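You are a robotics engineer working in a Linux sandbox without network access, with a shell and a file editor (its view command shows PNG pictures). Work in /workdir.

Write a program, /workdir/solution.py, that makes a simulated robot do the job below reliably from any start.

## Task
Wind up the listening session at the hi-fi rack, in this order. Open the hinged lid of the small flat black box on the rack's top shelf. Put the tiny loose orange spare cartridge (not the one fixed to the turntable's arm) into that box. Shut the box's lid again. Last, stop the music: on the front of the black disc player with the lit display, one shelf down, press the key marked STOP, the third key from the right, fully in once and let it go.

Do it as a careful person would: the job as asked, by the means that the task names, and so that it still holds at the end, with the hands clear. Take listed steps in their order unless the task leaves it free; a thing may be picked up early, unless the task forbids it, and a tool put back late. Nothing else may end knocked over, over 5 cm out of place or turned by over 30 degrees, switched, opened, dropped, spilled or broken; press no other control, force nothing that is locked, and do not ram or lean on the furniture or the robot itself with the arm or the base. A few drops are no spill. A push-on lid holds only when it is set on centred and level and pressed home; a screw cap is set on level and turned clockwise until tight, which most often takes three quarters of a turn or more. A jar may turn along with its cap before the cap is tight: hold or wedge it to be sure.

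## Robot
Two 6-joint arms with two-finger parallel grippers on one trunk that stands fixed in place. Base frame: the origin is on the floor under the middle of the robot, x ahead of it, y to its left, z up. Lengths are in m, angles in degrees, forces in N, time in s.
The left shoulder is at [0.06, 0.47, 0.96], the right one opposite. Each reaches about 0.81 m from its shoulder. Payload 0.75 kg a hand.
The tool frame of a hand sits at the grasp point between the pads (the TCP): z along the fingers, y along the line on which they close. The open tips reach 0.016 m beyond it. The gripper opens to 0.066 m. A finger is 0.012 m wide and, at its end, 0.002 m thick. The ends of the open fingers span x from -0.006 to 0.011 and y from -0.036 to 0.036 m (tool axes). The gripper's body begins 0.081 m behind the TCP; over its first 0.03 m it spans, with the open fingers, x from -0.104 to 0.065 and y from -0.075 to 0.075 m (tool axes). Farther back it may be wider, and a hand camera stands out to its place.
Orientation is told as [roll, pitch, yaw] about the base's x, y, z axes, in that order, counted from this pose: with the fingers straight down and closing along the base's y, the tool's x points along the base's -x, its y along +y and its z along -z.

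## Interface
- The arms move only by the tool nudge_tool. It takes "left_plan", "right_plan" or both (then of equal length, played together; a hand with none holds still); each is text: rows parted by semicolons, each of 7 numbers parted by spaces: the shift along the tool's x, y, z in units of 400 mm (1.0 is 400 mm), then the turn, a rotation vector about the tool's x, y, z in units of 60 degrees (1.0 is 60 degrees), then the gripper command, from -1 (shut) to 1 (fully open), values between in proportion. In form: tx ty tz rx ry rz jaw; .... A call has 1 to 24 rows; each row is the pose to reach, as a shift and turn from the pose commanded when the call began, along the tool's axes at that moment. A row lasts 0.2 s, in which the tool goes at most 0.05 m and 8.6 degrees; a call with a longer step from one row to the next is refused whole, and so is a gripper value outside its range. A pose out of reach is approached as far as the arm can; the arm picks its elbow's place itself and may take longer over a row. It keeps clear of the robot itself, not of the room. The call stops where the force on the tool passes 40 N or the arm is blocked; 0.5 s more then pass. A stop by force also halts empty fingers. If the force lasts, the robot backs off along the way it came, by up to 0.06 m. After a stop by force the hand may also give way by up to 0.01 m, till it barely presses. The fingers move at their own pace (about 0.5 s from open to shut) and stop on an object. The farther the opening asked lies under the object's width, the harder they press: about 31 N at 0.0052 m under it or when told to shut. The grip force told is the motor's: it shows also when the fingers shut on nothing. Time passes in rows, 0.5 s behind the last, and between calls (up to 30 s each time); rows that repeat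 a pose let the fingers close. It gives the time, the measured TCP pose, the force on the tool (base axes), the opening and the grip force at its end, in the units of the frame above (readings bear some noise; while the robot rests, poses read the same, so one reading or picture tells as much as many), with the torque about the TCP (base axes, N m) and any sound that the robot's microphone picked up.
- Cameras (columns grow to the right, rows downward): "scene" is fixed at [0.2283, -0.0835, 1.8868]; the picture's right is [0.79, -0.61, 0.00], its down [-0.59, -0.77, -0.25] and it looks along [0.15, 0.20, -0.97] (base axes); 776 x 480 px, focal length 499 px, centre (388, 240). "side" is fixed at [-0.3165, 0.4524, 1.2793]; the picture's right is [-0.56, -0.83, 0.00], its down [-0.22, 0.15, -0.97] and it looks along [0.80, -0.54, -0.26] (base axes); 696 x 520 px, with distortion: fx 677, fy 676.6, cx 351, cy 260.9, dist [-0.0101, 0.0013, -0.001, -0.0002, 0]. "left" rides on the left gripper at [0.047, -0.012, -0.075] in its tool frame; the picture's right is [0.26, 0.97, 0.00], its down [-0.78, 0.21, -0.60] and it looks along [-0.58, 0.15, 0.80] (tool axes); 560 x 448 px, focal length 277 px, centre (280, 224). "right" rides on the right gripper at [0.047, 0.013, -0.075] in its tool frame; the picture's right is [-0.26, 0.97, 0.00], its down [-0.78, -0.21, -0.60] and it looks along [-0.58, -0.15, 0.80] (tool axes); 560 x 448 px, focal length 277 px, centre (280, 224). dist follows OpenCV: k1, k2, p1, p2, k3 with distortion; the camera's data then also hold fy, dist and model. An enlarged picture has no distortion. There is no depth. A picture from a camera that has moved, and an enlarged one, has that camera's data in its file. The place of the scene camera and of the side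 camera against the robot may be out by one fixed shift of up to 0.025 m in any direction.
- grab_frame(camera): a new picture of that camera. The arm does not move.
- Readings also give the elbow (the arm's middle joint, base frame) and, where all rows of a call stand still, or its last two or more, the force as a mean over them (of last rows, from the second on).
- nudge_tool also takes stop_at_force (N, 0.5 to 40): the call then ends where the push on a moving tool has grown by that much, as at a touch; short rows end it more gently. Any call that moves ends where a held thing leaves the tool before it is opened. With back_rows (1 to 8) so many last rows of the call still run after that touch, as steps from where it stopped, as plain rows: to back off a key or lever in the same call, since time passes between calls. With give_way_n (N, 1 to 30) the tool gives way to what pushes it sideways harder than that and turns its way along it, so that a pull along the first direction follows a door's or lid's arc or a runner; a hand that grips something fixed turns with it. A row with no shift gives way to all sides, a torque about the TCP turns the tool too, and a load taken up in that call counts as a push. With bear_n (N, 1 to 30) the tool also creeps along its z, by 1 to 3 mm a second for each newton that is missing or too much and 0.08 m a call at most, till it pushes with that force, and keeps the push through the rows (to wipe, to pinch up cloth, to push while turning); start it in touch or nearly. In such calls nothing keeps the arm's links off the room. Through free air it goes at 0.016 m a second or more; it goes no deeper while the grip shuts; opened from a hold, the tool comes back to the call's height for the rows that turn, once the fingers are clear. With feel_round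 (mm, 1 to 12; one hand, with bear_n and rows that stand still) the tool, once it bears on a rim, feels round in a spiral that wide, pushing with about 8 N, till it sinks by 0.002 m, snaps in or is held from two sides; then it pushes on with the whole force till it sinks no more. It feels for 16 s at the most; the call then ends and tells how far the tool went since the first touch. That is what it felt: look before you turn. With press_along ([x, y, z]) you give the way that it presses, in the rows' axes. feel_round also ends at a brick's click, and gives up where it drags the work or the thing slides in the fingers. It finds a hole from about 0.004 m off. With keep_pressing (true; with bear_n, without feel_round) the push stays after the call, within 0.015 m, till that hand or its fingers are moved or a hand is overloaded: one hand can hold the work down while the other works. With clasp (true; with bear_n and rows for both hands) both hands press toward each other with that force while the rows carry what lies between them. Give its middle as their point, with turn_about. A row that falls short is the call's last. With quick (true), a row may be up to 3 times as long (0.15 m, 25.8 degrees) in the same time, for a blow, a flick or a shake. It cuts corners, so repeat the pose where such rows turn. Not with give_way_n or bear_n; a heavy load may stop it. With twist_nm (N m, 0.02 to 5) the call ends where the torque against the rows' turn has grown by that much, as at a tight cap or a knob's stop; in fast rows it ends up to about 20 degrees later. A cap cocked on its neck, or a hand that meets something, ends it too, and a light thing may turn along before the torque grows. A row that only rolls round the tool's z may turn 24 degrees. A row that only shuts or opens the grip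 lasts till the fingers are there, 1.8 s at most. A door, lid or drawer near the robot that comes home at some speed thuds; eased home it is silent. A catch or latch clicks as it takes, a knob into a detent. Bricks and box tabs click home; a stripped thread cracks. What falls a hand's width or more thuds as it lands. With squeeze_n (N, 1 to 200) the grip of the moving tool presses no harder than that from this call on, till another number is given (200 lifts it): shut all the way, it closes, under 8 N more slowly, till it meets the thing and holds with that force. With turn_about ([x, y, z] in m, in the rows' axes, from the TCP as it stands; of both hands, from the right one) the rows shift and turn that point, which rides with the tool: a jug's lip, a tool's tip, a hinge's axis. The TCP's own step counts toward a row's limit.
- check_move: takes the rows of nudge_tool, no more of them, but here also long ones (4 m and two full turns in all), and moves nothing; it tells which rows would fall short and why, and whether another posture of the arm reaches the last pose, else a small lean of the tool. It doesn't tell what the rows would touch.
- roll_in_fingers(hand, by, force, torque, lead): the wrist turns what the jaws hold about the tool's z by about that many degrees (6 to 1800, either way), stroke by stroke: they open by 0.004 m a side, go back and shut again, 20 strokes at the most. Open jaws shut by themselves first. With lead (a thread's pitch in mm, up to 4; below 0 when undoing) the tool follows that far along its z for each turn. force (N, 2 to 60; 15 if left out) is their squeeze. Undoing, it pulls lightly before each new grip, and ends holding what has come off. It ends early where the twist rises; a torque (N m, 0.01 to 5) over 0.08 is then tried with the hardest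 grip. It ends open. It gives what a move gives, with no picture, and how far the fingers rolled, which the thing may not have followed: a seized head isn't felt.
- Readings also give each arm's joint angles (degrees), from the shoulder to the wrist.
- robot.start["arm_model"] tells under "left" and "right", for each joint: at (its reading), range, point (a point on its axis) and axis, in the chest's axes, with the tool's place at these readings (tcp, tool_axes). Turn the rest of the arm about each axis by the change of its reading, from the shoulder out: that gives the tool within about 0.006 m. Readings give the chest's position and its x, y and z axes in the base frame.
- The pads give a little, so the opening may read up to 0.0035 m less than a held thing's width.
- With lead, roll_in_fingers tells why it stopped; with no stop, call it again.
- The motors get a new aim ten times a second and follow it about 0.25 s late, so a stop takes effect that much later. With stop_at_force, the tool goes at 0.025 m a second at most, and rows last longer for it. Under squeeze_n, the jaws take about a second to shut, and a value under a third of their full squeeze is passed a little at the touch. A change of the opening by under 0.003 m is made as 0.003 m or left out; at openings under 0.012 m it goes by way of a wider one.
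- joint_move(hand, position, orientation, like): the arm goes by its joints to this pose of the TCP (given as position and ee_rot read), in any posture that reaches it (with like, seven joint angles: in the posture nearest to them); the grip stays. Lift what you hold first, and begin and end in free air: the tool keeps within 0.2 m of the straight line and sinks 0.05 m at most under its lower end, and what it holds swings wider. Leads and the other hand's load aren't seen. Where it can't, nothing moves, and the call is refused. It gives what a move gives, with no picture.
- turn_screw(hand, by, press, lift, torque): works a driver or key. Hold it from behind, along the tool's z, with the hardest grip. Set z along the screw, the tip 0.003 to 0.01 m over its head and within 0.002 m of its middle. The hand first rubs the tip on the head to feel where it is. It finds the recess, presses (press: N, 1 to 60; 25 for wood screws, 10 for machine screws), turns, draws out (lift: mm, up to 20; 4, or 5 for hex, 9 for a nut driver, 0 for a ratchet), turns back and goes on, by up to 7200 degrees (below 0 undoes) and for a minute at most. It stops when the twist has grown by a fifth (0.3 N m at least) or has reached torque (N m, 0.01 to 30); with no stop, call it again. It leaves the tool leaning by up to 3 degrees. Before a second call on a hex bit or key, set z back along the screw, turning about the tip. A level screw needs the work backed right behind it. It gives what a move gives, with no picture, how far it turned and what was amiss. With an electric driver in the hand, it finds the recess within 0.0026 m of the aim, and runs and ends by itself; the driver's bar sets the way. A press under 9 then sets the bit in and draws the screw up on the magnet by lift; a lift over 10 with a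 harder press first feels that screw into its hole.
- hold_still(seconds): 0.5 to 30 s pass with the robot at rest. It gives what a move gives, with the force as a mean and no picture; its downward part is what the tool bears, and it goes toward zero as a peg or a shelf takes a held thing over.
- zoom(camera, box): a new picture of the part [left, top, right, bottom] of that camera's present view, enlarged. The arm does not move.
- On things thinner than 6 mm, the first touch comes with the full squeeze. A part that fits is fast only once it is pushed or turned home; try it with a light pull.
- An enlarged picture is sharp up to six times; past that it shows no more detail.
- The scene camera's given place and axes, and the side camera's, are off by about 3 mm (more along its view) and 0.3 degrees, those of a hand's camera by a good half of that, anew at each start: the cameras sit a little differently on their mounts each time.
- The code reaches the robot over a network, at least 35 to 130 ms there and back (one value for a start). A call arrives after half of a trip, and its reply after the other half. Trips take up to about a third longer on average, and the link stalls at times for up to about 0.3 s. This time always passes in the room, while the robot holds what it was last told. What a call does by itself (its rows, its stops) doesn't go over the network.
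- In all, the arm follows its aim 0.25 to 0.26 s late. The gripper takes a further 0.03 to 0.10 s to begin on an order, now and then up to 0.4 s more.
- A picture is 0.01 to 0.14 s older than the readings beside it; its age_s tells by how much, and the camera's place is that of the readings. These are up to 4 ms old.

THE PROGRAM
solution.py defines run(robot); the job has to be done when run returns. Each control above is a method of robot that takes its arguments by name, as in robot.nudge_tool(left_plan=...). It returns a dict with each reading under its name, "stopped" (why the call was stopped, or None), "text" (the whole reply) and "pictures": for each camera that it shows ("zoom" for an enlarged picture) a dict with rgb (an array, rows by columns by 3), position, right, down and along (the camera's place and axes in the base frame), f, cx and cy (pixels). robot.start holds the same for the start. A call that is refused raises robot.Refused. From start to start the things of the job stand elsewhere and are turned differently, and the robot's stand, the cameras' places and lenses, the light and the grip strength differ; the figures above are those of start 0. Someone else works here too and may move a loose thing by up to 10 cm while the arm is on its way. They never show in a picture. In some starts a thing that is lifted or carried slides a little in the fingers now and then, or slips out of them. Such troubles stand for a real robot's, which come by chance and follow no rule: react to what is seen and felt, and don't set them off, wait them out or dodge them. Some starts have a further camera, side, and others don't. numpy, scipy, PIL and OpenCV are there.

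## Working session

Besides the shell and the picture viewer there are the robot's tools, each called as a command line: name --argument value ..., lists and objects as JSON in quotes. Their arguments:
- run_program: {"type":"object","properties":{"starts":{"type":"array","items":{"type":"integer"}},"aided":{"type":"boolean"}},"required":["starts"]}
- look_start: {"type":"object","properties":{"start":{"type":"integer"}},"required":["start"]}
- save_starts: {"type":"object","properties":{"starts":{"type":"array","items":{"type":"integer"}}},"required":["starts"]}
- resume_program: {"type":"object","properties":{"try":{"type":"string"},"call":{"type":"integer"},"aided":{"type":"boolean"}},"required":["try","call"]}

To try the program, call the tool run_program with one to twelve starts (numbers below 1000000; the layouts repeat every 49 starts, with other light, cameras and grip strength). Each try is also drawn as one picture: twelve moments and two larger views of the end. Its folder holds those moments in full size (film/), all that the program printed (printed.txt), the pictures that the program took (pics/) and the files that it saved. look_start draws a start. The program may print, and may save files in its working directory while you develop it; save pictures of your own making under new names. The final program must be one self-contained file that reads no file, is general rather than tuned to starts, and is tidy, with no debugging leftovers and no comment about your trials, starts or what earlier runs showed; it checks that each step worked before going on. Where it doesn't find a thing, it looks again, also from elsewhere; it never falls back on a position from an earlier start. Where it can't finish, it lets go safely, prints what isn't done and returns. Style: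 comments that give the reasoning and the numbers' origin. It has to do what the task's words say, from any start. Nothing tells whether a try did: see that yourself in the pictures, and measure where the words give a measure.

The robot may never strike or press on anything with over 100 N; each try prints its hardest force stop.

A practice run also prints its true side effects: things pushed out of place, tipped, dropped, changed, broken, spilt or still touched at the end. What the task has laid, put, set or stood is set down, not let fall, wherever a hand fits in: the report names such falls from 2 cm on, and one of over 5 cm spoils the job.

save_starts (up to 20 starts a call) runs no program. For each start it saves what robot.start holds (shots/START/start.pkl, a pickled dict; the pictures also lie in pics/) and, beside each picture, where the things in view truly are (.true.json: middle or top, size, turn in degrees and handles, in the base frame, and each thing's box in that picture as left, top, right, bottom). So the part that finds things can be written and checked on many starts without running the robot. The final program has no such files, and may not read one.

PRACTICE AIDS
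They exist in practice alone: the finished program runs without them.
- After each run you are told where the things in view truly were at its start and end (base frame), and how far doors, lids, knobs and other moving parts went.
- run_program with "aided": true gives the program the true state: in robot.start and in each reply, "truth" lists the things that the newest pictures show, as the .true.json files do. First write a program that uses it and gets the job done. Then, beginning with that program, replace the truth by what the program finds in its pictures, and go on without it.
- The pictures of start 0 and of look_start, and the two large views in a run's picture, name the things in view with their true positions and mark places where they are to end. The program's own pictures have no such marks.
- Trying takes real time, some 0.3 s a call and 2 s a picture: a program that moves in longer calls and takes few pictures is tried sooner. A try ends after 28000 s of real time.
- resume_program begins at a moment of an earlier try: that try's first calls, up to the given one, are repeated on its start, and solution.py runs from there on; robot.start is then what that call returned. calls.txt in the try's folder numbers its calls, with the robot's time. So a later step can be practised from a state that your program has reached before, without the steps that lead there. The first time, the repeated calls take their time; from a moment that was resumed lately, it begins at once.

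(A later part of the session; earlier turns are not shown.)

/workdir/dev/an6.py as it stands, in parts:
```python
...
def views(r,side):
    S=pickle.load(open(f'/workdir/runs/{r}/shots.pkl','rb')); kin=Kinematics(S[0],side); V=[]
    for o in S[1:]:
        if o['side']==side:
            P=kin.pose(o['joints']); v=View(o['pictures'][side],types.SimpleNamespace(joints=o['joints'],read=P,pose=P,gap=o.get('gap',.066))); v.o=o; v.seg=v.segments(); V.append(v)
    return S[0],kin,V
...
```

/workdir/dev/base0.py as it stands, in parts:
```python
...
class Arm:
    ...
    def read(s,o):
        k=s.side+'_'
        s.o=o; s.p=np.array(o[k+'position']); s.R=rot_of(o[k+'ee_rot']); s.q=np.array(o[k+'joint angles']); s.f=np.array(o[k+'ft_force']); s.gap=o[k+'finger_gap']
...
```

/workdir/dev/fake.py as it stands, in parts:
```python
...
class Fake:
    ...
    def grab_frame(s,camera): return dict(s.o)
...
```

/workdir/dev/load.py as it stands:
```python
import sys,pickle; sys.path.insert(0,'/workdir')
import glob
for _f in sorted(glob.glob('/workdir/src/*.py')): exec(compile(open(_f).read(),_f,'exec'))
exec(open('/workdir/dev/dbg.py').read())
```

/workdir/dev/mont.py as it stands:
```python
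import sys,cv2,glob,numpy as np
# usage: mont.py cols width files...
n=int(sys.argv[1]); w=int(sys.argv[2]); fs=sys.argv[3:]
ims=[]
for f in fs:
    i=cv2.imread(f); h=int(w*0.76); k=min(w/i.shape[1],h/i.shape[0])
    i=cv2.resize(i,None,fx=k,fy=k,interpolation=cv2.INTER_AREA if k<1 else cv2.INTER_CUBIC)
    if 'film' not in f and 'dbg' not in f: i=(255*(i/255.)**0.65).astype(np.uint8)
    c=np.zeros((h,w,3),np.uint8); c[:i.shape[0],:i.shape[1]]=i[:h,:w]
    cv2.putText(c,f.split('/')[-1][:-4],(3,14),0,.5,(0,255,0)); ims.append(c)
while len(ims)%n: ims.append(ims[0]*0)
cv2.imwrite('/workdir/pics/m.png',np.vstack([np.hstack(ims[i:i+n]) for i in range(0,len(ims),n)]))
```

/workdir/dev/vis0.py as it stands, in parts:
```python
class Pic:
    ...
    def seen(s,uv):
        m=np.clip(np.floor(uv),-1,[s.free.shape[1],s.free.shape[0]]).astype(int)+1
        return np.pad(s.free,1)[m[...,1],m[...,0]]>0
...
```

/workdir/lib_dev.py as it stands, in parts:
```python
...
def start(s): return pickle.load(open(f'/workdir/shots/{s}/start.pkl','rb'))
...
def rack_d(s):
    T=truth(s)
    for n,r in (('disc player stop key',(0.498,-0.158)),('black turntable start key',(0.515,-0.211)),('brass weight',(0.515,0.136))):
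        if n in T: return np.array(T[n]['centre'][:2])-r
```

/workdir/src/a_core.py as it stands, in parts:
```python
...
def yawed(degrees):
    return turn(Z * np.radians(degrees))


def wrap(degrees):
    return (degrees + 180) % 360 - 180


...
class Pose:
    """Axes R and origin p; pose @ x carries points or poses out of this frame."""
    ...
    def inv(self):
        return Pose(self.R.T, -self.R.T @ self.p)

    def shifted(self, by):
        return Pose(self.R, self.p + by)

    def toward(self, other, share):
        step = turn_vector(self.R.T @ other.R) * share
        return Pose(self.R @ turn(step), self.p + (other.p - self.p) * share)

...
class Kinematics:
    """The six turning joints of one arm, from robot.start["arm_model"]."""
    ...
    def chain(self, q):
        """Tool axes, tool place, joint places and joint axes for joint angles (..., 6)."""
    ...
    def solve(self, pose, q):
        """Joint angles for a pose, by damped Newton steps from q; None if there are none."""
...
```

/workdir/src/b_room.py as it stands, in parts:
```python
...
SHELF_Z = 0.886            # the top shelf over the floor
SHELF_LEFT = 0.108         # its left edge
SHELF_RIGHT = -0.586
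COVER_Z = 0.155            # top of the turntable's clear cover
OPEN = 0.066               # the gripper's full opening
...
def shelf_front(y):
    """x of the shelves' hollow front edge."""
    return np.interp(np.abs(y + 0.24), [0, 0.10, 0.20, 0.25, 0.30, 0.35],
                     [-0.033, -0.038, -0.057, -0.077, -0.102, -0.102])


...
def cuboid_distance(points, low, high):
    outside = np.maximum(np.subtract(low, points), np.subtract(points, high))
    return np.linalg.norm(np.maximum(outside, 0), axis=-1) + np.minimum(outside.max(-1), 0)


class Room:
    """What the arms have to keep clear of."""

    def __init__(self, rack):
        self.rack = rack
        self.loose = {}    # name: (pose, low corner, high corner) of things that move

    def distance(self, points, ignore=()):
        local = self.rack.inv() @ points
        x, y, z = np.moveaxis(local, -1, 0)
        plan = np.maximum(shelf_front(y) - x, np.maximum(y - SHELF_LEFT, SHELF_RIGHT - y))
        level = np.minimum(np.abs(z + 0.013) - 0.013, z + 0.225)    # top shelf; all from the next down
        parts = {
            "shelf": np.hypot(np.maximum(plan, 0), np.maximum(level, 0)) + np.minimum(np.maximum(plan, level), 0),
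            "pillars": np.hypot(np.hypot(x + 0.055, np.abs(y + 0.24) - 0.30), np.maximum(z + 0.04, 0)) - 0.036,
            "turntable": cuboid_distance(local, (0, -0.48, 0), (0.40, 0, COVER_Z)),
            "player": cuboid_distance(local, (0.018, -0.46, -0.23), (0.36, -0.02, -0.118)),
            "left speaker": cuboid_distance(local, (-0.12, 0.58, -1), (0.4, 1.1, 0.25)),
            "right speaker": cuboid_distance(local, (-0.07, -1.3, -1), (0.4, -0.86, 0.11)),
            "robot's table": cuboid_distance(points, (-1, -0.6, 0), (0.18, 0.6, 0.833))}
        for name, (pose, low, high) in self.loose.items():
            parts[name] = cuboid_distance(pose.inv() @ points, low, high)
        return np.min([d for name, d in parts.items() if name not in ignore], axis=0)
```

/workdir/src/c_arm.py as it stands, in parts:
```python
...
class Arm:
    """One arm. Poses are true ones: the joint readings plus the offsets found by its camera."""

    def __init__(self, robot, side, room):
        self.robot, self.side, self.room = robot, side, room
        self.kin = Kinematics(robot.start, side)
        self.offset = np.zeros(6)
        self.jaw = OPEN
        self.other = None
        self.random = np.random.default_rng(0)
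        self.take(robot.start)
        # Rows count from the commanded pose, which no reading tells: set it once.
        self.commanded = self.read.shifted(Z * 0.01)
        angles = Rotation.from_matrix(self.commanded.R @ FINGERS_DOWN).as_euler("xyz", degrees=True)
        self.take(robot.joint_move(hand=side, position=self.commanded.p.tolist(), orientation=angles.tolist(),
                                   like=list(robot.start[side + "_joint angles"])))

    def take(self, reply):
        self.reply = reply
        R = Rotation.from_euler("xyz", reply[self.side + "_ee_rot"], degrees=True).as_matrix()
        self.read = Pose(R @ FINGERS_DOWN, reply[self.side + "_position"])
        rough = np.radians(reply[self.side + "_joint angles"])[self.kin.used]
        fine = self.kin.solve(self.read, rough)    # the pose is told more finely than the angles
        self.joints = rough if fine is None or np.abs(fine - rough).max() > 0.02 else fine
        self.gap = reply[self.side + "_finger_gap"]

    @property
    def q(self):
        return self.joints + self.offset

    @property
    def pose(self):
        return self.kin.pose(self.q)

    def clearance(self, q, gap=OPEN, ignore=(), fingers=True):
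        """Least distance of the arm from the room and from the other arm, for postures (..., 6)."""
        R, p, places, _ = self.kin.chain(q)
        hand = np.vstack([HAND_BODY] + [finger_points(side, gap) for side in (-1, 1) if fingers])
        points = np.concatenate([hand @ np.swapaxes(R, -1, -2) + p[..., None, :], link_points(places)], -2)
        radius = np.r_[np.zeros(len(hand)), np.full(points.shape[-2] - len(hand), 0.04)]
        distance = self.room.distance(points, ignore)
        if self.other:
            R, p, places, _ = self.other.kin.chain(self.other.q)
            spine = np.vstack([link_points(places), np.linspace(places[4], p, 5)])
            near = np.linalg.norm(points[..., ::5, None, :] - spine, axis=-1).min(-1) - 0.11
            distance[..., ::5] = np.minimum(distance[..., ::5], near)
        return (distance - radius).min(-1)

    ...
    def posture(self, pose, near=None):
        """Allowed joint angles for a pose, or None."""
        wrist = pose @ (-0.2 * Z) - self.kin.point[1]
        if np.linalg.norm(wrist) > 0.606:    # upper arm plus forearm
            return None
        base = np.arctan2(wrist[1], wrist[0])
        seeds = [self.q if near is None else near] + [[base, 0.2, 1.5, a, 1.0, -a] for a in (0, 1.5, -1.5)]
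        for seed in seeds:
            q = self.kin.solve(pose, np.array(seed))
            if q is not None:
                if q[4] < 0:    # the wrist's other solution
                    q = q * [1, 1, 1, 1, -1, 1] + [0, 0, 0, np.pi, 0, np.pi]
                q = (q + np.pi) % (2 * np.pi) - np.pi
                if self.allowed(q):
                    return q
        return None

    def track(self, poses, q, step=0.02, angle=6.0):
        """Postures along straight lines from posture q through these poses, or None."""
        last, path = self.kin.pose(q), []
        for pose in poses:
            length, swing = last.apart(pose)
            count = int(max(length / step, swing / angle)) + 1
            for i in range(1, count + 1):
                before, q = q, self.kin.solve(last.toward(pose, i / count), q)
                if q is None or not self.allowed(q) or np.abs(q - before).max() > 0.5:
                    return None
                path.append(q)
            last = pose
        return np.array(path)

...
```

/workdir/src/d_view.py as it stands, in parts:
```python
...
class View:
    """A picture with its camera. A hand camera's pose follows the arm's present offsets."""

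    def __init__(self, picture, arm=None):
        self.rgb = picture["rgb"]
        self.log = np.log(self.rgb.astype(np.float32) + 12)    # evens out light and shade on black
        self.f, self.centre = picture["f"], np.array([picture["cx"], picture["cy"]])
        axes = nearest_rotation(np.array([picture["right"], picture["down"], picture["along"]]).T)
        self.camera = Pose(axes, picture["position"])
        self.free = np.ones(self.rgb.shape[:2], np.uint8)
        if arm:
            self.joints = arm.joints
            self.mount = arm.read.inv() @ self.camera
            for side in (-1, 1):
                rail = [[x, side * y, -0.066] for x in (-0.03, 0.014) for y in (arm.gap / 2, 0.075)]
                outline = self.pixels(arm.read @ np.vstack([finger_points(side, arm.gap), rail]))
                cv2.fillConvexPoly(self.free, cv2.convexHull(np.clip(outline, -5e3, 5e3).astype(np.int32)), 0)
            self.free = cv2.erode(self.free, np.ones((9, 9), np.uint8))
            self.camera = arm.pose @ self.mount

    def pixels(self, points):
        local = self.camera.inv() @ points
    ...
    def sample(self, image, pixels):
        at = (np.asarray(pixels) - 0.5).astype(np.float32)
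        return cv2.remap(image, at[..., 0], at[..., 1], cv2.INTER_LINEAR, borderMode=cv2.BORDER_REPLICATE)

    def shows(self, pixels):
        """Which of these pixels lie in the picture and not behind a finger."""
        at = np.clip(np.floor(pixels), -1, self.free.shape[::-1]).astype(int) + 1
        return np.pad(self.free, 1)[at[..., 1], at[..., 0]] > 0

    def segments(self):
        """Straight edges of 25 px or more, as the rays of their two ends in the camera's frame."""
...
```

View /workdir/pics/m.png

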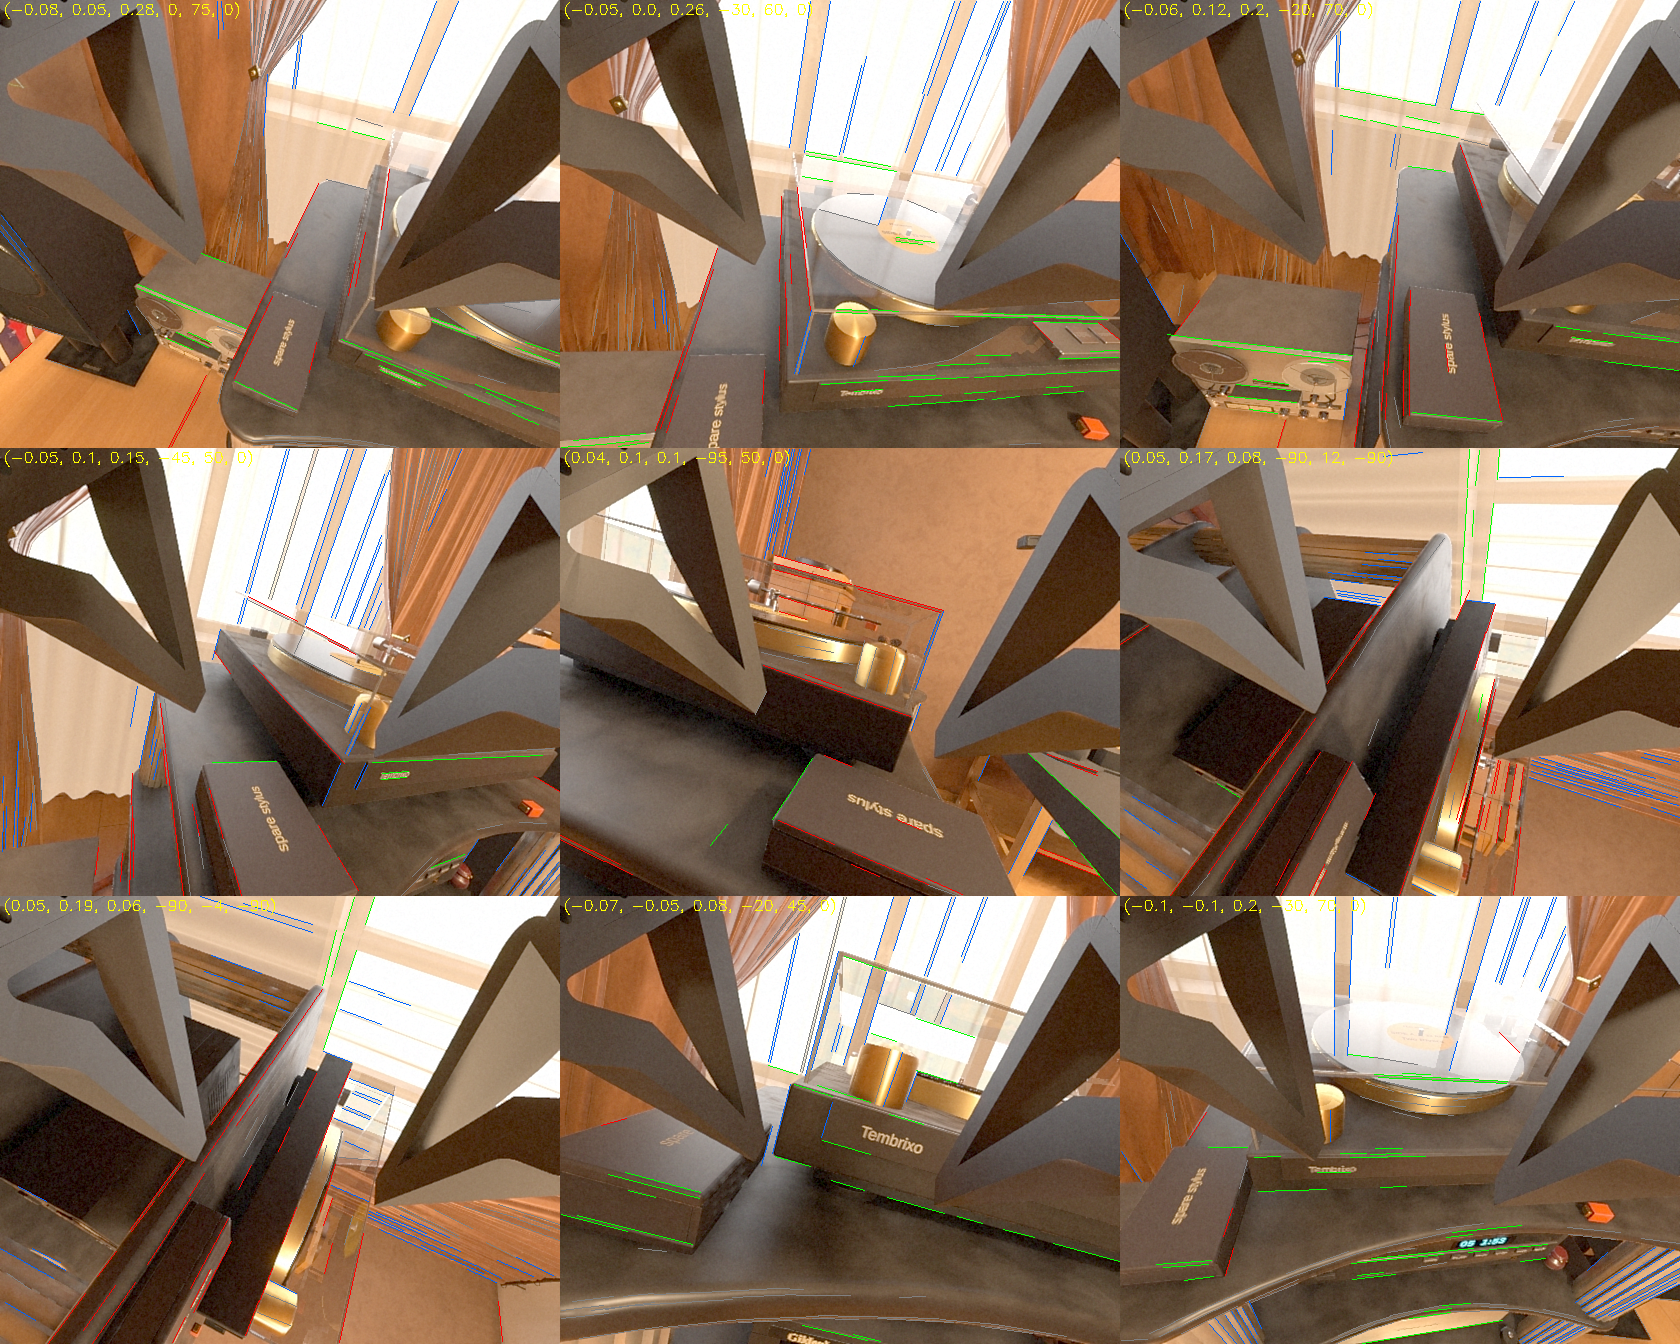

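```bash
cd /workdir; ls runs/018_start8/pics; cat runs/018_start8/printed.txt | tail -22; python3 dev/mont.py 3 560 $(ls runs/018_start8/pics/*.png | tail -9)
```

```text
000_left.json
000_left.png
000_right.json
000_right.png
000_scene.json
000_scene.png
000_side.json
000_side.png
002_left.json
002_left.png
021_left.json
021_left.png
030_left.json
030_left.png
032_left.json
032_left.png
040_left.json
040_left.png
041_zoom.json
041_zoom.png
see 0.87 hidden rot [ 2.7 -2.7 -0.5] tcp [ 0.3 -1.4  3.5] err 0.2
up err [-0. -0. -5.] [-0.  1. -0.] f [-1. -0. -7.] gap 61 box [0.532, 0.265, 0.899] yaw -129.0 tilt 0 lid -0.0
up err [-1. -1. -4.] [-0.  1. -0.] f [ 0. -0. -8.] gap 61 box [0.53, 0.261, 0.899] yaw -176.0 tilt 0 lid -0.0
see 0.88 hidden rot [ 2.8 -1.1  0.4] tcp [ -2.6  -5.6 -11.2] err 0.5
front err [ 0. -1. -1.] [-1.  0. -0.] f [-14.  -2.   6.] gap 0 box [0.53, 0.261, 0.899] yaw -176.0 tilt 0 lid -0.0
push err [ 4. 15. -6.] [-1.  1.  2.] f [ 17.  14. -11.] gap 0 box [0.533, 0.254, 0.899] yaw -179.0 tilt 0 lid -0.0
g32 err [ 5. 14. -5.] [-1.  1.  2.] f [ 9. 13. -8.] gap 32 box [0.533, 0.253, 0.903] yaw -180.0 tilt 5 lid 8.9
, -0.272, 1.1668]
left joints allow a turn about the tool's z of: [130.0, -210.0]
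chest position: [0.0003, 0.0004, 0.9601]
chest axes: [[1.0, 0.0, -0.0001], [0.0, 1.0, -0.0003], [0.0001, 0.0003, 1.0]]
back err [ 1. -1.  1.] [-1.  0. -0.] f [-5. -3. -2.] gap 32 box [0.53, 0.255, 0.899] yaw 180.0 tilt 0 lid 6.5
in err [ 1. 17. -9.] [-0.  1.  1.] f [ 11.  18. -10.] gap 0 box [0.534, 0.254, 0.899] yaw 180.0 tilt 0 lid 2.5
lift err [ 4. 15. -5.] [-0.  1.  2.] f [-5. 14. -6.] gap 0 box [0.537, 0.257, 0.911] yaw 180.0 tilt 11 lid 2.5
down err [ 5. 17. -1.] [-0.  0.  2.] f [-13.  13.   4.] gap 0 box [0.538, 0.255, 0.902] yaw 180.0 tilt 3 lid 2.5
half err [  5.  21. -12.] [-0.  2.  3.] f [ 16.  21. -11.] gap 33 box [0.538, 0.256, 0.902] yaw -180.0 tilt 3 lid 11.2
full err [  3.  14. -10.] [0. 1. 1.] f [-3. 10. -9.] gap 66 box [0.538, 0.258, 0.909] yaw 180.0 tilt 5 lid 24.3
y0.290 err [ 7. 24. -9.] [1. 1. 2.] f [ 0. 18. -7.] gap 66 box [0.538, 0.257, 0.9] yaw -180.0 tilt 1 lid 33.9
y0.270 err [ 12.  44. -12.] [1. 1. 4.] f [-3. 27. -8.] gap 66 box [0.538, 0.257, 0.9] yaw 180.0 tilt 1 lid 34.8
y0.255 err [ 19.  59. -11.] [1. 0. 6.] f [-10.  35.  -8.] gap 66 box [0.539, 0.257, 0.901] yaw 180.0 tilt 2 lid 36.2
STOP stopped in row 16 (left hand): the force on the tool passed its limit at 40 N (the readings are from after the stop); the commanded pose is now the measured one
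```

View /workdir/pics/m.png

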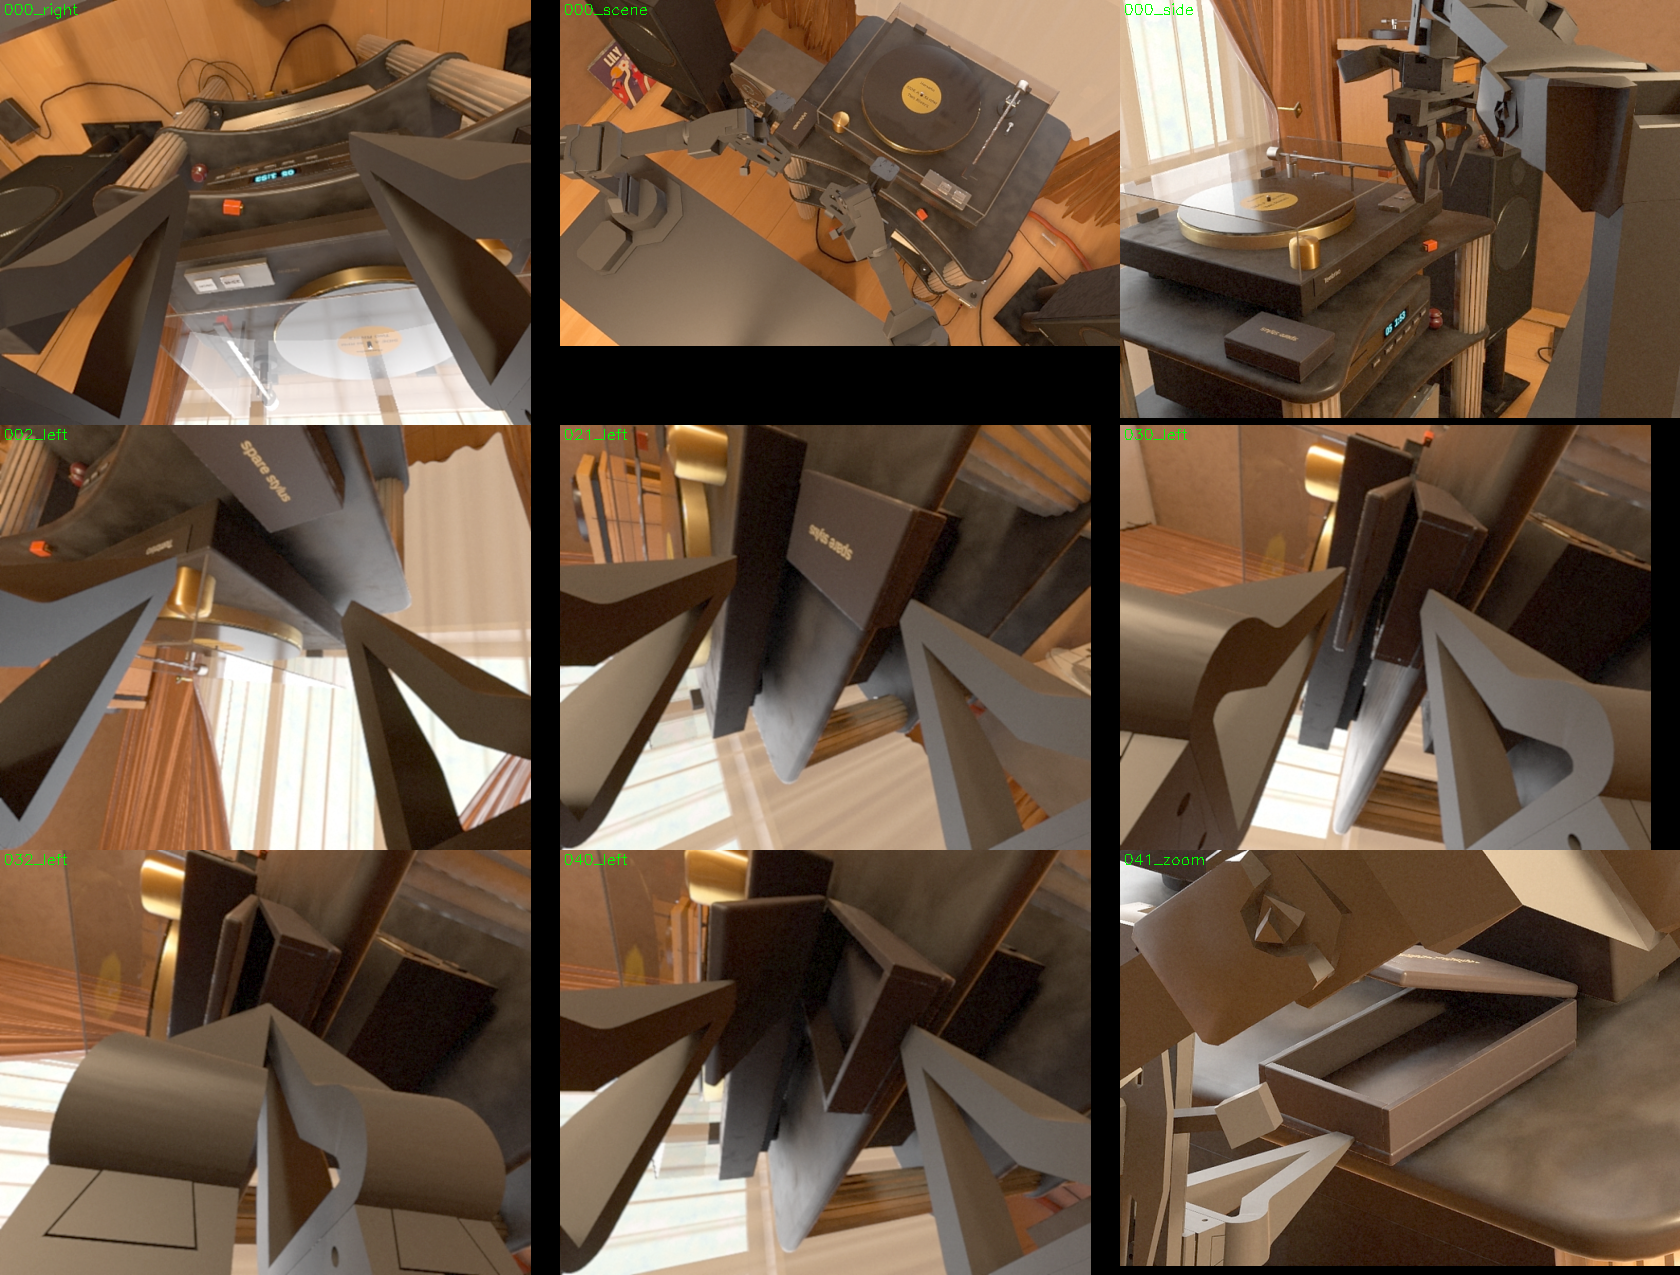

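```bash
cd /workdir; cp -r src src_old; python3 - <<'EOF'
import re
s=open('src/b_room.py').read()
i=s.index('class Room:')
s=s[:i]+'''def room_distance(points, origin, ignore=()):
    """Distance of points (base frame) from the fixed things, with the rack's origin at this place."""
    local = points - origin
    x, y, z = np.moveaxis(local, -1, 0)
    plan = np.maximum(shelf_front(y) - x, np.maximum(y - SHELF_LEFT, SHELF_RIGHT - y))
    level = np.minimum(np.abs(z + 0.013) - 0.013, z + 0.225)    # top shelf; all from the next one down
    parts = {
        "shelf": np.hypot(np.maximum(plan, 0), np.maximum(level, 0)) + np.minimum(np.maximum(plan, level), 0),
        "pillars": np.hypot(np.hypot(x + 0.055, np.abs(y + 0.24) - 0.30), np.maximum(z + 0.04, 0)) - 0.036,
        "turntable": cuboid_distance(local, (0, -0.48, 0), (0.40, 0, COVER_Z)),
        "player": cuboid_distance(local, (0.018, -0.46, -0.23), (0.36, -0.02, -0.118)),
        "left speaker": cuboid_distance(local, (-0.12, 0.58, -1), (0.4, 1.1, 0.25)),
        "right speaker": cuboid_distance(local, (-0.07, -1.3, -1), (0.4, -0.86, 0.11)),
        "robot's table": cuboid_distance(points, (-1, -0.6, 0), (0.18, 0.6, 0.833))}
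    return np.min([d for name, d in parts.items() if name not in ignore], axis=0)
'''
s=s.replace('SHELF_LEFT = 0.108 ','SHELF_LEFT = 0.105 ')
open('src/b_room.py','w').write(s)
s=open('src/c_arm.py').read()
s=s.replace('''    """One arm. Poses are true ones: the joint readings plus the offsets found by its camera."""

    def __init__(self, robot, side, room):
        self.robot, self.side, self.room = robot, side, room
        self.kin = Kinematics(robot.start, side)
        self.offset = np.zeros(6)
        self.jaw = OPEN
        self.other = None
''','''    """One arm. Its poses are in the rack's frame, with the joint offsets that its camera found."""

    def __init__(self, robot, side):
        self.robot, self.side = robot, side
        self.kin = Kinematics(robot.start, side)
        self.offset = np.zeros(6)
        self.origin = np.zeros(3)    # of the rack, in the base frame, as this arm sees it
        self.views = []
        self.jaw = OPEN
        self.other = None
        self.obstacles = []          # loose things to keep clear of: (pose, low corner, high corner)
''')
s=s.replace('''    @property
    def pose(self):
        return self.kin.pose(self.q)
''','''    @property
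    def pose(self):
        return self.pose_at(self.q)

    def pose_at(self, q):
        return self.kin.pose(q).shifted(-self.origin)

    def look(self):
        self.views.append(View(self.robot.grab_frame(camera=self.side)["pictures"][self.side], self))
        return self.views[-1]
''')
s=s.replace('''        distance = self.room.distance(points, ignore)
''','''        distance = room_distance(points, self.origin, ignore)
        for pose, low, high in [] if "loose" in ignore else self.obstacles:
            distance = np.minimum(distance, cuboid_distance(pose.inv() @ (points - self.origin), low, high))
''')
s=s.replace('''        wrist = pose @ (-0.2 * Z)''','''        pose = pose.shifted(self.origin)
        wrist = pose @ (-0.2 * Z)''')
s=s.replace('''        last, path = self.kin.pose(q), []''','''        last, path = self.pose_at(q), []''')
s=s.replace('''self.kin.solve(last.toward(pose, i / count), q)''','''self.kin.solve(last.toward(pose, i / count).shifted(self.origin), q)''')
open('src/c_arm.py','w').write(s)
s=open('src/d_view.py').read()
s=s.replace('''    """A picture with its camera. A hand camera's pose follows the arm's present offsets."""''','''    """A picture with its camera; that of a hand camera is placed in the rack's frame."""''')
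s=s.replace('''            self.camera = arm.pose @ self.mount
''','''            self.camera = arm.pose @ self.mount
            self.lines = self.segments()
''')
open('src/d_view.py','w').write(s)
EOF
grep -o "LABEL=bitmap('[^']*')" dev/vis0.py | tr ' ' '\n' | head -30; python3 - <<'EOF'
import re
s=open('/workdir/dev/vis0.py').read(); t=re.search(r"LABEL=bitmap\('([^']*)'",s).group(1).split()
for r in t: print(''.join('#' if c=='1' else '.' for c in bin(int(r,16))[2:].zfill(120)))
EOF
```

```text
LABEL=bitmap('000000000000000000000000000000
000000000000000000000000000000
00000000000000000000000c000000
00000000000000000000000c000000
0000000000000000000c000c000000
0000000100000000000c000c000000
07f1ff0fe1f8fc007f3fc0ec60c3f0
0e39e39c71f9c700e39ce0cc60c638
0c01c19c31c18300c19c60cc60ce18
0e01c18031c38300e01c718c60ce00
0f81c183f1838300781c318c60c780
03f1c18ff183ff803f1c318c60c3f0
0079c19c31830000079c1b0c60c078
0019c19831838000019c1b0c60c018
0819c19831838000c19c1f0c61c018
0c19e3987981c700c19c0e0c61ce18
0ff1ff1fddc0fe007f0f0e0c7fc7f8
01c1cc071c8038001e060c041c03e0
0001c0000000000000000c00000000
0001c0000000000000001c00000000
0001c0000000000000007800000000
0001c0000000000000007000000000
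000000000000000000000000000000
000000000000000000000000000000')
........................................................................................................................
........................................................................................................................
............................................................................................##..........................
............................................................................................##..........................
............................................................................##..............##..........................
...............................#............................................##..............##..........................
.....#######...#########....#######....######...######...........#######..########......###.##...##.....##....######....
....###...###..####...###..###...###...######..###...###........###...###..###..###.....##..##...##.....##...##...###...
....##.........###.....##..###....##...###.....##.....##........##.....##..###...##.....##..##...##.....##..###....##...
....###........###.....##.........##...###....###.....##........###........###...###...##...##...##.....##..###.........
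....#####......###.....##.....######...##.....###.....##.........####......###....##...##...##...##.....##...####.......
......######...###.....##...########...##.....###########.........######...###....##...##...##...##.....##....######....
.........####..###.....##..###....##...##.....##.....................####..###.....##.##....##...##.....##.......####...
...........##..###.....##..##.....##...##.....###......................##..###.....##.##....##...##.....##.........##...
....#......##..###.....##..##.....##...##.....###...............##.....##..###.....#####....##...##....###.........##...
....##.....##..####...###..##....####..##......###...###........##.....##..###......###.....##...##....###..###....##...
....########...#########...#######.###.###......#######..........#######....####....###.....##...#########...########...
.......###.....###..##.......###...###..#.........###..............####......##.....##.......#.....###........#####.....
...............###..................................................................##..................................
...............###.................................................................###..................................
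...............###...............................................................####...................................
...............###...............................................................###....................................
........................................................................................................................
........................................................................................................................
```

```bash
cd /workdir; grep -n "origin" src/c_arm.py | head -20; python3 - <<'EOF'
import re,zlib,base64,numpy as np
s=open('/workdir/dev/vis0.py').read(); t=re.search(r"LABEL=bitmap\('([^']*)'",s).group(1).split()
rows=t[2:22]
open('/workdir/src/f_box.py','w').write('''

# ---------------------------------------------------------------- finding the box
# The box's frame has its origin under the middle of its floor and x toward the hinge.

BOX_LONG, BOX_WIDE, RIM_Z, LID_Z = 0.120, 0.074, 0.026, 0.034
LID_LONG = 0.122    # it stands 2 mm over the front wall
HINGE = np.array([BOX_LONG / 2, 0, RIM_Z])


def bitmap(text):
    return np.array([np.unpackbits(np.frombuffer(bytes.fromhex(row), np.uint8)) for row in text.split()], np.float32)


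# "spare stylus" as printed on the middle of the lid, 0.5 mm a pixel. It reads toward the hinge.
LABEL = bitmap("""
'''+'\n'.join('    '+' '.join(rows[i:i+3]) for i in range(0,len(rows),3))+'''""")


def blur(image, sigma):
    return cv2.GaussianBlur(image, (0, 0), sigma)


def flat_patch(view, frame, width, height, pitch):
    """The picture as seen square onto the xy plane of a frame, and where it is shown."""
    u, v = np.meshgrid(np.arange(width) - (width - 1) / 2, (height - 1) / 2 - np.arange(height))
    pixels = view.pixels(frame @ (np.stack([u, v, 0 * u], -1) * pitch))
    return view.sample(view.log[..., :2].mean(-1), pixels), view.shows(pixels)


def fit_print(view, pattern, frame, pitch):
    """Match a printed pattern that lies about at this frame; gives the correlation and the better frame."""
    pattern = np.pad(pattern, 12)
    height, width = pattern.shape
    image, shown = flat_patch(view, frame, width + 60, height + 36, pitch)
    if shown[18:-18, 30:-30].mean() < 0.7:
        return 0, frame
    soft = max(0.8, 0.6 * np.linalg.norm(frame.p - view.camera.p) / view.f / pitch)    # the camera's own blur
    warp = np.float32([[1, 0, 30], [0, 1, 18]])
    try:
        for sigma in (3, 1.5, 0.5):
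            score, warp = cv2.findTransformECC(blur(pattern, np.hypot(sigma, soft)), blur(image, sigma), warp,
                                               cv2.MOTION_AFFINE, (3, 40, 1e-4), shown.astype(np.uint8), 1)
    except cv2.error:
        return 0, frame
    if not 0.7 < np.linalg.det(warp[:, :2]) < 1.5:
        return 0, frame
    u, v = warp @ [(width - 1) / 2, (height - 1) / 2, 1] - [(width + 59) / 2, (height + 35) / 2]
    angle = np.degrees(np.arctan2(-warp[1, 0], warp[0, 0]))
    return score, frame @ Pose(yawed(angle), [u * pitch, -v * pitch, 0])


def find_box(view, near, radius):
    """The shut box by its label, within a radius of a place; None if it isn't seen."""
    plane, size = Pose(np.eye(3), [*near[:2], LID_Z]), int(2000 * radius) + 84
    image, shown = flat_patch(view, plane, size, size, 0.001)
    image = cv2.morphologyEx(blur(image, 1), cv2.MORPH_TOPHAT, np.ones((15, 15), np.uint8)) * shown
    label = blur(cv2.resize(np.pad(LABEL, ((74, 74), (24, 24))), (84, 84), interpolation=cv2.INTER_AREA), 1.3)
    window = np.pad(np.ones((32, 76), np.float32), ((26, 26), (4, 4)))
    guesses = []
    for angle in range(0, 180, 6):    # this blurred, it looks the same from both ends
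        spin = cv2.getRotationMatrix2D((41.5, 41.5), angle, 1)
        pattern, mask = (cv2.warpAffine(part, spin, (84, 84)) for part in (label, window))
        pattern = (pattern - (pattern * mask).sum() / mask.sum()) * mask
        match, total, squares = (cv2.matchTemplate(a, b, cv2.TM_CCORR)
                                 for a, b in ((image, pattern), (image, mask), (image * image, mask)))
        match /= np.sqrt(np.maximum(squares - total ** 2 / mask.sum(), 0) + mask.sum() * 1e-4)
        _, score, _, (u, v) = cv2.minMaxLoc(match)
        guesses.append((score, angle, np.array([u - size / 2 + 42, size / 2 - 42 - v, 0]) * 0.001))
    fits = [fit_print(view, LABEL, plane @ Pose(yawed(angle + end), place), 0.0005)
            for _, angle, place in sorted(guesses, key=lambda guess: -guess[0])[:5] for end in (0, 180)]
    score, frame = max(fits, key=lambda fit: fit[0])
    return frame.shifted(-LID_Z * Z) if score > LABEL_SCORE else None


LABEL_SCORE = 0.75
''')
EOF
cat > src/e_survey.py <<'EOF'


# ---------------------------------------------------------------- calibrating an arm against the room
# The joints read some degrees off, which puts the fingers centimetres off. Nearly all straight
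# edges in the room run along x, y or z, so the offsets are those that make them do so in the pictures.

OFFSET_SPREAD = np.radians([1, 0.6, 0.6, 2.5, 2.5, 4])    # how far each joint tends to be off

# Edges of the turntable: the axis that it runs along, then the other two coordinates.
RACK_EDGES = [(0, 0.0, 0.078), (0, 0.0, 0.031), (0, -0.007, 0.156),
              (1, 0.0, 0.078), (1, 0.0, 0.031), (1, 0.010, 0.156)]


def slant(lines):
    """Angle of each line (the rays of its two ends) from each axis, and the line's length."""
    middle = lines.sum(1) / np.linalg.norm(lines.sum(1), axis=1, keepdims=True)
    half = (lines[:, 1] - lines[:, 0]) / 2
    normals, length = np.cross(middle[:, None], np.eye(3)), np.linalg.norm(half, axis=1)
    clear = np.linalg.norm(normals, axis=2)    # small where the axis points at the camera
    return (normals @ half[:, :, None])[..., 0] / (clear * length[:, None]) + (clear < 0.25), length


def calibrate(arm, reach):
    """Fit the joint offsets to all of the arm's pictures, then seek the rack within reach of its place."""
    views = arm.views
    owner = np.concatenate([np.full(len(view.lines), i) for i, view in enumerate(views)])
    in_tool = np.concatenate([view.lines @ view.mount.R.T for view in views])
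    joints, each = np.array([view.joints for view in views]), np.arange(len(owner))

    def lines(offset):
        return in_tool @ np.swapaxes(arm.kin.chain(joints + offset)[0], 1, 2)[owner]

    for tolerance in np.repeat(np.radians([4, 2, 1, 0.5, 0.3]), 3):
        angles, length = slant(lines(arm.offset))
        axis = np.abs(angles).argmin(1)
        spread = np.hypot(tolerance, 0.25 / views[0].f / length)    # a line's ends are good to 0.25 px
        miss = np.abs(angles[each, axis]) / spread
        weight = 0.8 / spread / (1 + (miss / 1.5) ** 2)
        arm.offset = least_squares(lambda x: np.r_[slant(lines(x))[0][each, axis] * weight, x / OFFSET_SPREAD],
                                   arm.offset, x_scale=OFFSET_SPREAD, max_nfev=3).x

    # Each line votes for the shifts of the rack that lay one of the turntable's edges on it.
    eyes = np.array([(arm.pose_at(view.joints + arm.offset) @ view.mount).p for view in views])[owner]
    rays = lines(arm.offset).sum(1)
    across, up = np.arange(-reach, reach, 0.0005), np.arange(-0.01, 0.01, 0.0005)
    votes = np.zeros((2, len(across), len(up)))
    for along, place, height in RACK_EDGES:
        other, use = 1 - along, (axis == along) & (miss < 2)
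        flat = rays[use] / np.hypot(rays[use, other], rays[use, 2])[:, None]
        du, dz = place - eyes[use, other], height - eyes[use, 2]
        depth = du * flat[:, other] + dz * flat[:, 2]
        met = eyes[use, along] + depth * flat[:, along]
        on_it = (depth > 0) & (np.abs(met - (0.2, -0.24)[along]) < 0.25)
        off = (du + across[:, None, None]) * flat[:, 2] - (dz + up[:, None]) * flat[:, other]
        votes[other] += np.exp(-0.5 * (off / 0.001) ** 2) @ (np.minimum(length[use], 0.2) * on_it)
    level = votes.max(1).sum(0).argmax()
    arm.origin = arm.origin + [*across[votes[:, :, level].argmax(1)], up[level]]
    for view in views:
        view.camera = arm.pose_at(view.joints + arm.offset) @ view.mount
    return votes[:, :, level].max(1).min()


def find_rack(view):
    """Rough origin of the rack from the scene camera, by the record's yellow label; None if unseen."""
    label = np.array([0.212, -0.190, 0.110])    # in the rack's frame; 0.1 m across
    x, y = np.meshgrid(np.arange(0.2, 1.1, 0.004), np.arange(-0.5, 0.5, 0.004))
    pixels = view.pixels(np.stack([x, y, 0 * x + SHELF_Z + label[2]], -1))
    red, green, blue = np.moveaxis(view.sample(view.log, pixels), -1, 0)
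    yellow = np.minimum(red, green) * 1.5 - blue
    radius = np.hypot(*np.mgrid[-25:26, -25:26]) * 0.004
    disc, ring = (np.float32(part) / part.sum() for part in (radius < 0.045, (radius > 0.058) & (radius < 0.1)))
    _, score, _, (column, row) = cv2.minMaxLoc(cv2.filter2D(yellow, -1, disc - ring))
    return np.array([x[row, column] - label[0], y[row, column] - label[1], SHELF_Z]), score
EOF
cat > dev/dbg.py <<'EOF'

import pickle
np.set_printoptions(precision=4,suppress=True,linewidth=160)
SHOTS=[]
def tr(o,name):
    for t in o.get('truth',[]):
        if t['name']==name: return t
def state(o):
    b=tr(o,'stylus box'); l=tr(o,'stylus box lid')
    return 'box %s yaw %s tilt %s lid %s'%(b and b['centre'],b and b['yaw'],b and b['tilt'],l and l['now'])
def true_origin(o):
    for n,r in (('brass weight',(0.515,0.136)),('disc player stop key',(0.498,-0.158)),('black turntable start key',(0.515,-0.211))):
        if tr(o,n): return np.r_[np.array(tr(o,n)['centre'][:2])-r+[0.478,0.194],SHELF_Z]
def dump(): pickle.dump(SHOTS,open('shots.pkl','wb'))
EOF
cat > dev/off.py <<'EOF'
exec(open('/workdir/dev/load.py').read())
import time,types
def offline(r,side,pick=None):
    """an Arm with the views of a stored run"""
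    S=pickle.load(open(f'/workdir/runs/{r}/shots.pkl','rb')); A=Arm.__new__(Arm); A.kin=Kinematics(S[0],side); A.side=side
    A.offset=np.zeros(6); A.origin=S[0].get('origin',true_origin(S[0])); A.true=A.origin.copy(); A.views=[]; A.start=S[0]; A.other=None; A.obstacles=[]
    O=[o for o in S[1:] if o['side']==side]
    for i,o in enumerate(O):
        if pick is not None and i not in pick: continue
        A.joints=o['joints']; A.read=A.kin.pose(A.joints); A.gap=o.get('gap',.066)
        v=View(o['pictures'][side],A); v.o=o; A.views.append(v)
    return A
def true_box(o,origin):
    b=tr(o,'stylus box'); return b and Pose(yawed(b['yaw']+90),np.array(b['centre'])-[0,0,.013]-origin)
def pic(v): return np.ascontiguousarray((255*(v.rgb[...,::-1]/255.)**.6).astype(np.uint8))
EOF
cat > dev/an12.py <<'EOF'
exec(open('/workdir/dev/off.py').read())
from lib_dev import start,rack_d
for s in range(30):
    o,sc=find_rack(View(start(s)['pictures']['scene'])); print(s,((o[:2]-rack_d(s)-[.478,.194])*1000).round(),round(sc,2),end=' | ')
print()
for r in ('019_start3','019_start29'):
    for side in('left','right'):
        A=offline(r,side); A.origin=A.origin+[.015,-.02,0]; t=time.time(); v=calibrate(A,.04)
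        print(r,side,np.degrees(A.offset).round(2),((A.origin-A.true)*1000).round(1),round(v,2),'%.1fs'%(time.time()-t))
        if side=='left':
            for v in A.views:
                t=time.time(); B=true_box(v.o,A.true); b=find_box(v,[.05,.05],.15)
                print('  ',v.o['view'],b and B and (((b.p-B.p)*1000).round(1),round(wrap(b.yaw-B.yaw),1)),'%.1fs'%(time.time()-t))
EOF
python3 dev/an12.py
```

```text
19:        self.origin = np.zeros(3)    # of the rack, in the base frame, as this arm sees it
50:        return self.kin.pose(q).shifted(-self.origin)
62:        distance = room_distance(points, self.origin, ignore)
64:            distance = np.minimum(distance, cuboid_distance(pose.inv() @ (points - self.origin), low, high))
80:        pose = pose.shifted(self.origin)
103:                before, q = q, self.kin.solve(last.toward(pose, i / count).shifted(self.origin), q)
0 [-6.  8.] 1.24 | 1 [26.  6.] 1.13 | 2 [  6. -16.] 0.96 | 3 [2. 6.] 1.13 | 4 [18.  2.] 1.24 | 5 [ 4. 10.] 1.29 | 6 [16. 14.] 1.06 | 7 [6. 0.] 0.98 | 8 [ 2. 12.] 1.32 | 9 [ 8. 18.] 1.16 | 10 [2. 8.] 1.35 | 11 [6. 0.] 1.41 | 12 [ 10. -12.] 1.45 | 13 [8. 6.] 1.12 | 14 [10. -8.] 1.15 | 15 [ 2. 10.] 1.24 | 16 [12. -2.] 1.24 | 17 [18. 10.] 1.32 | 18 [-340.  290.] 0.75 | 19 [-4.  0.] 1.36 | 20 [ 2. -8.] 1.27 | 21 [16.  2.] 1.3 | 22 [8. 0.] 1.31 | 23 [4. 2.] 1.12 | 24 [-4. -2.] 1.12 | 25 [ 8. -2.] 1.2 | 26 [ 4. 10.] 1.37 | 27 [16.  0.] 1.36 | 28 [-6. -6.] 1.45 | 29 [12. -2.] 1.31 | 
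019_start3 left [-0.07 -0.03 -0.03 -0.03 -1.98 -3.29] [6.5 0.  0.5] 3.39 0.9s
   (-0.08, 0.05, 0.28, 0, 75, 0) (array([-1.5,  0.5,  0. ]), np.float64(0.1)) 0.6s
   (-0.05, 0.0, 0.26, -30, 60, 0) None 0.6s
   (-0.06, 0.12, 0.2, -20, 70, 0) (array([-1.7,  0.9,  0. ]), np.float64(0.2)) 0.5s
   (-0.05, 0.1, 0.15, -45, 50, 0) (array([-2.1,  1.4,  0. ]), np.float64(-0.1)) 0.6s
   (0, 0.1, 0.1, -45, 50, 0) (array([-2.2,  1.9,  0. ]), np.float64(-0.1)) 0.4s
   (0.04, 0.1, 0.1, -70, 50, 0) (array([-1.2,  2.9,  0. ]), np.float64(-0.2)) 0.6s
   (0.04, 0.1, 0.1, -95, 50, 0) (array([-0.1,  3.9,  0. ]), np.float64(-0.1)) 0.5s
   (0, 0.1, 0.1, -45, 50, 0) (array([-2.3,  2. ,  0. ]), np.float64(-0.2)) 0.5s
   (0.04, 0.14, 0.15, -90, 45, -45) (array([-1.1,  2.9,  0. ]), np.float64(-0.1)) 0.6s
   (0.05, 0.16, 0.12, -90, 30, -90) None 0.6s
   (0.05, 0.17, 0.08, -90, 12, -90) None 0.7s
   (0.05, 0.17, 0.03, -90, -4, -90) None 0.5s
   (0.05, 0.19, 0.06, -90, -4, -90) None 0.5s
   (0.05, 0.17, 0.03, -90, -4, -90) None 0.5s
   (0.05, 0.16, 0.12, -90, 30, -90) None 0.7s
   (-0.08, 0.05, 0.12, -30, 40, 0) (array([-3.4,  0.7,  0. ]), np.float64(0.2)) 0.6s
   (-0.07, -0.05, 0.08, -20, 45, 0) None 0.4s
   (-0.07, -0.12, 0.06, -15, 40, 0) None 0.6s
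   (-0.08, -0.2, 0.06, -25, 35, 0) None 0.5s
   (-0.1, -0.1, 0.2, -30, 70, 0) (array([-2.2,  0.3,  0. ]), np.float64(0.3)) 0.5s
   (-0.08, 0.05, 0.28, 0, 75, 0) (array([-1.6,  0.6,  0. ]), np.float64(0.3)) 0.6s
019_start3 right [-0.52 -0.19 -0.19  1.37 -0.29 -1.24] [ 1.5 14.   4.5] 0.07 0.5s
019_start29 left [0.45 0.16 0.16 1.02 0.04 4.46] [ -7.  -60.    9.5] 0.3 0.4s
   (-0.08, 0.05, 0.28, 0, 75, 0) (array([ 8.4, 54.8,  0. ]), np.float64(-2.4)) 0.5s
   (-0.05, 0.0, 0.26, -30, 60, 0) (array([11.9, 56. ,  0. ]), np.float64(-2.7)) 0.6s
   (-0.06, 0.12, 0.2, -20, 70, 0) (array([-3.1, 61.3,  0. ]), np.float64(-4.1)) 0.5s
   (-0.05, 0.1, 0.15, -45, 50, 0) (array([-12.7,  66. ,   0. ]), np.float64(-5.1)) 0.5s
   (0, 0.1, 0.1, -45, 50, 0) None 0.5s
   (0.04, 0.1, 0.1, -70, 50, 0) None 0.7s
   (0.04, 0.1, 0.1, -95, 50, 0) None 0.5s
   (0, 0.1, 0.1, -45, 50, 0) None 0.5s
   (0.04, 0.14, 0.15, -90, 45, -45) None 0.7s
   (0.05, 0.16, 0.12, -90, 30, -90) None 0.6s
   (0.05, 0.17, 0.08, -90, 12, -90) None 0.7s
   (0.05, 0.17, 0.03, -90, -4, -90) None 0.5s
   (0.05, 0.19, 0.06, -90, -4, -90) None 0.4s
   (0.05, 0.17, 0.03, -90, -4, -90) None 0.5s
   (0.05, 0.16, 0.12, -90, 30, -90) None 0.6s
   (-0.08, 0.05, 0.12, -30, 40, 0) (array([-15.4,  48.1,   0. ]), np.float64(-5.4)) 0.4s
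   (-0.07, -0.05, 0.08, -20, 45, 0) None 0.5s
   (-0.07, -0.12, 0.06, -15, 40, 0) None 0.5s
   (-0.08, -0.2, 0.06, -25, 35, 0) None 0.5s
   (-0.1, -0.1, 0.2, -30, 70, 0) (array([15.2, 46.2,  0. ]), np.float64(-1.6)) 0.4s
   (-0.08, 0.05, 0.28, 0, 75, 0) (array([ 8.3, 54.9,  0. ]), np.float64(-2.4)) 0.5s
019_start29 right [-0.9  -0.27 -0.27 -0.12 -0.98 -5.36] [9.5 4.  5. ] 0.09 0.5s
```

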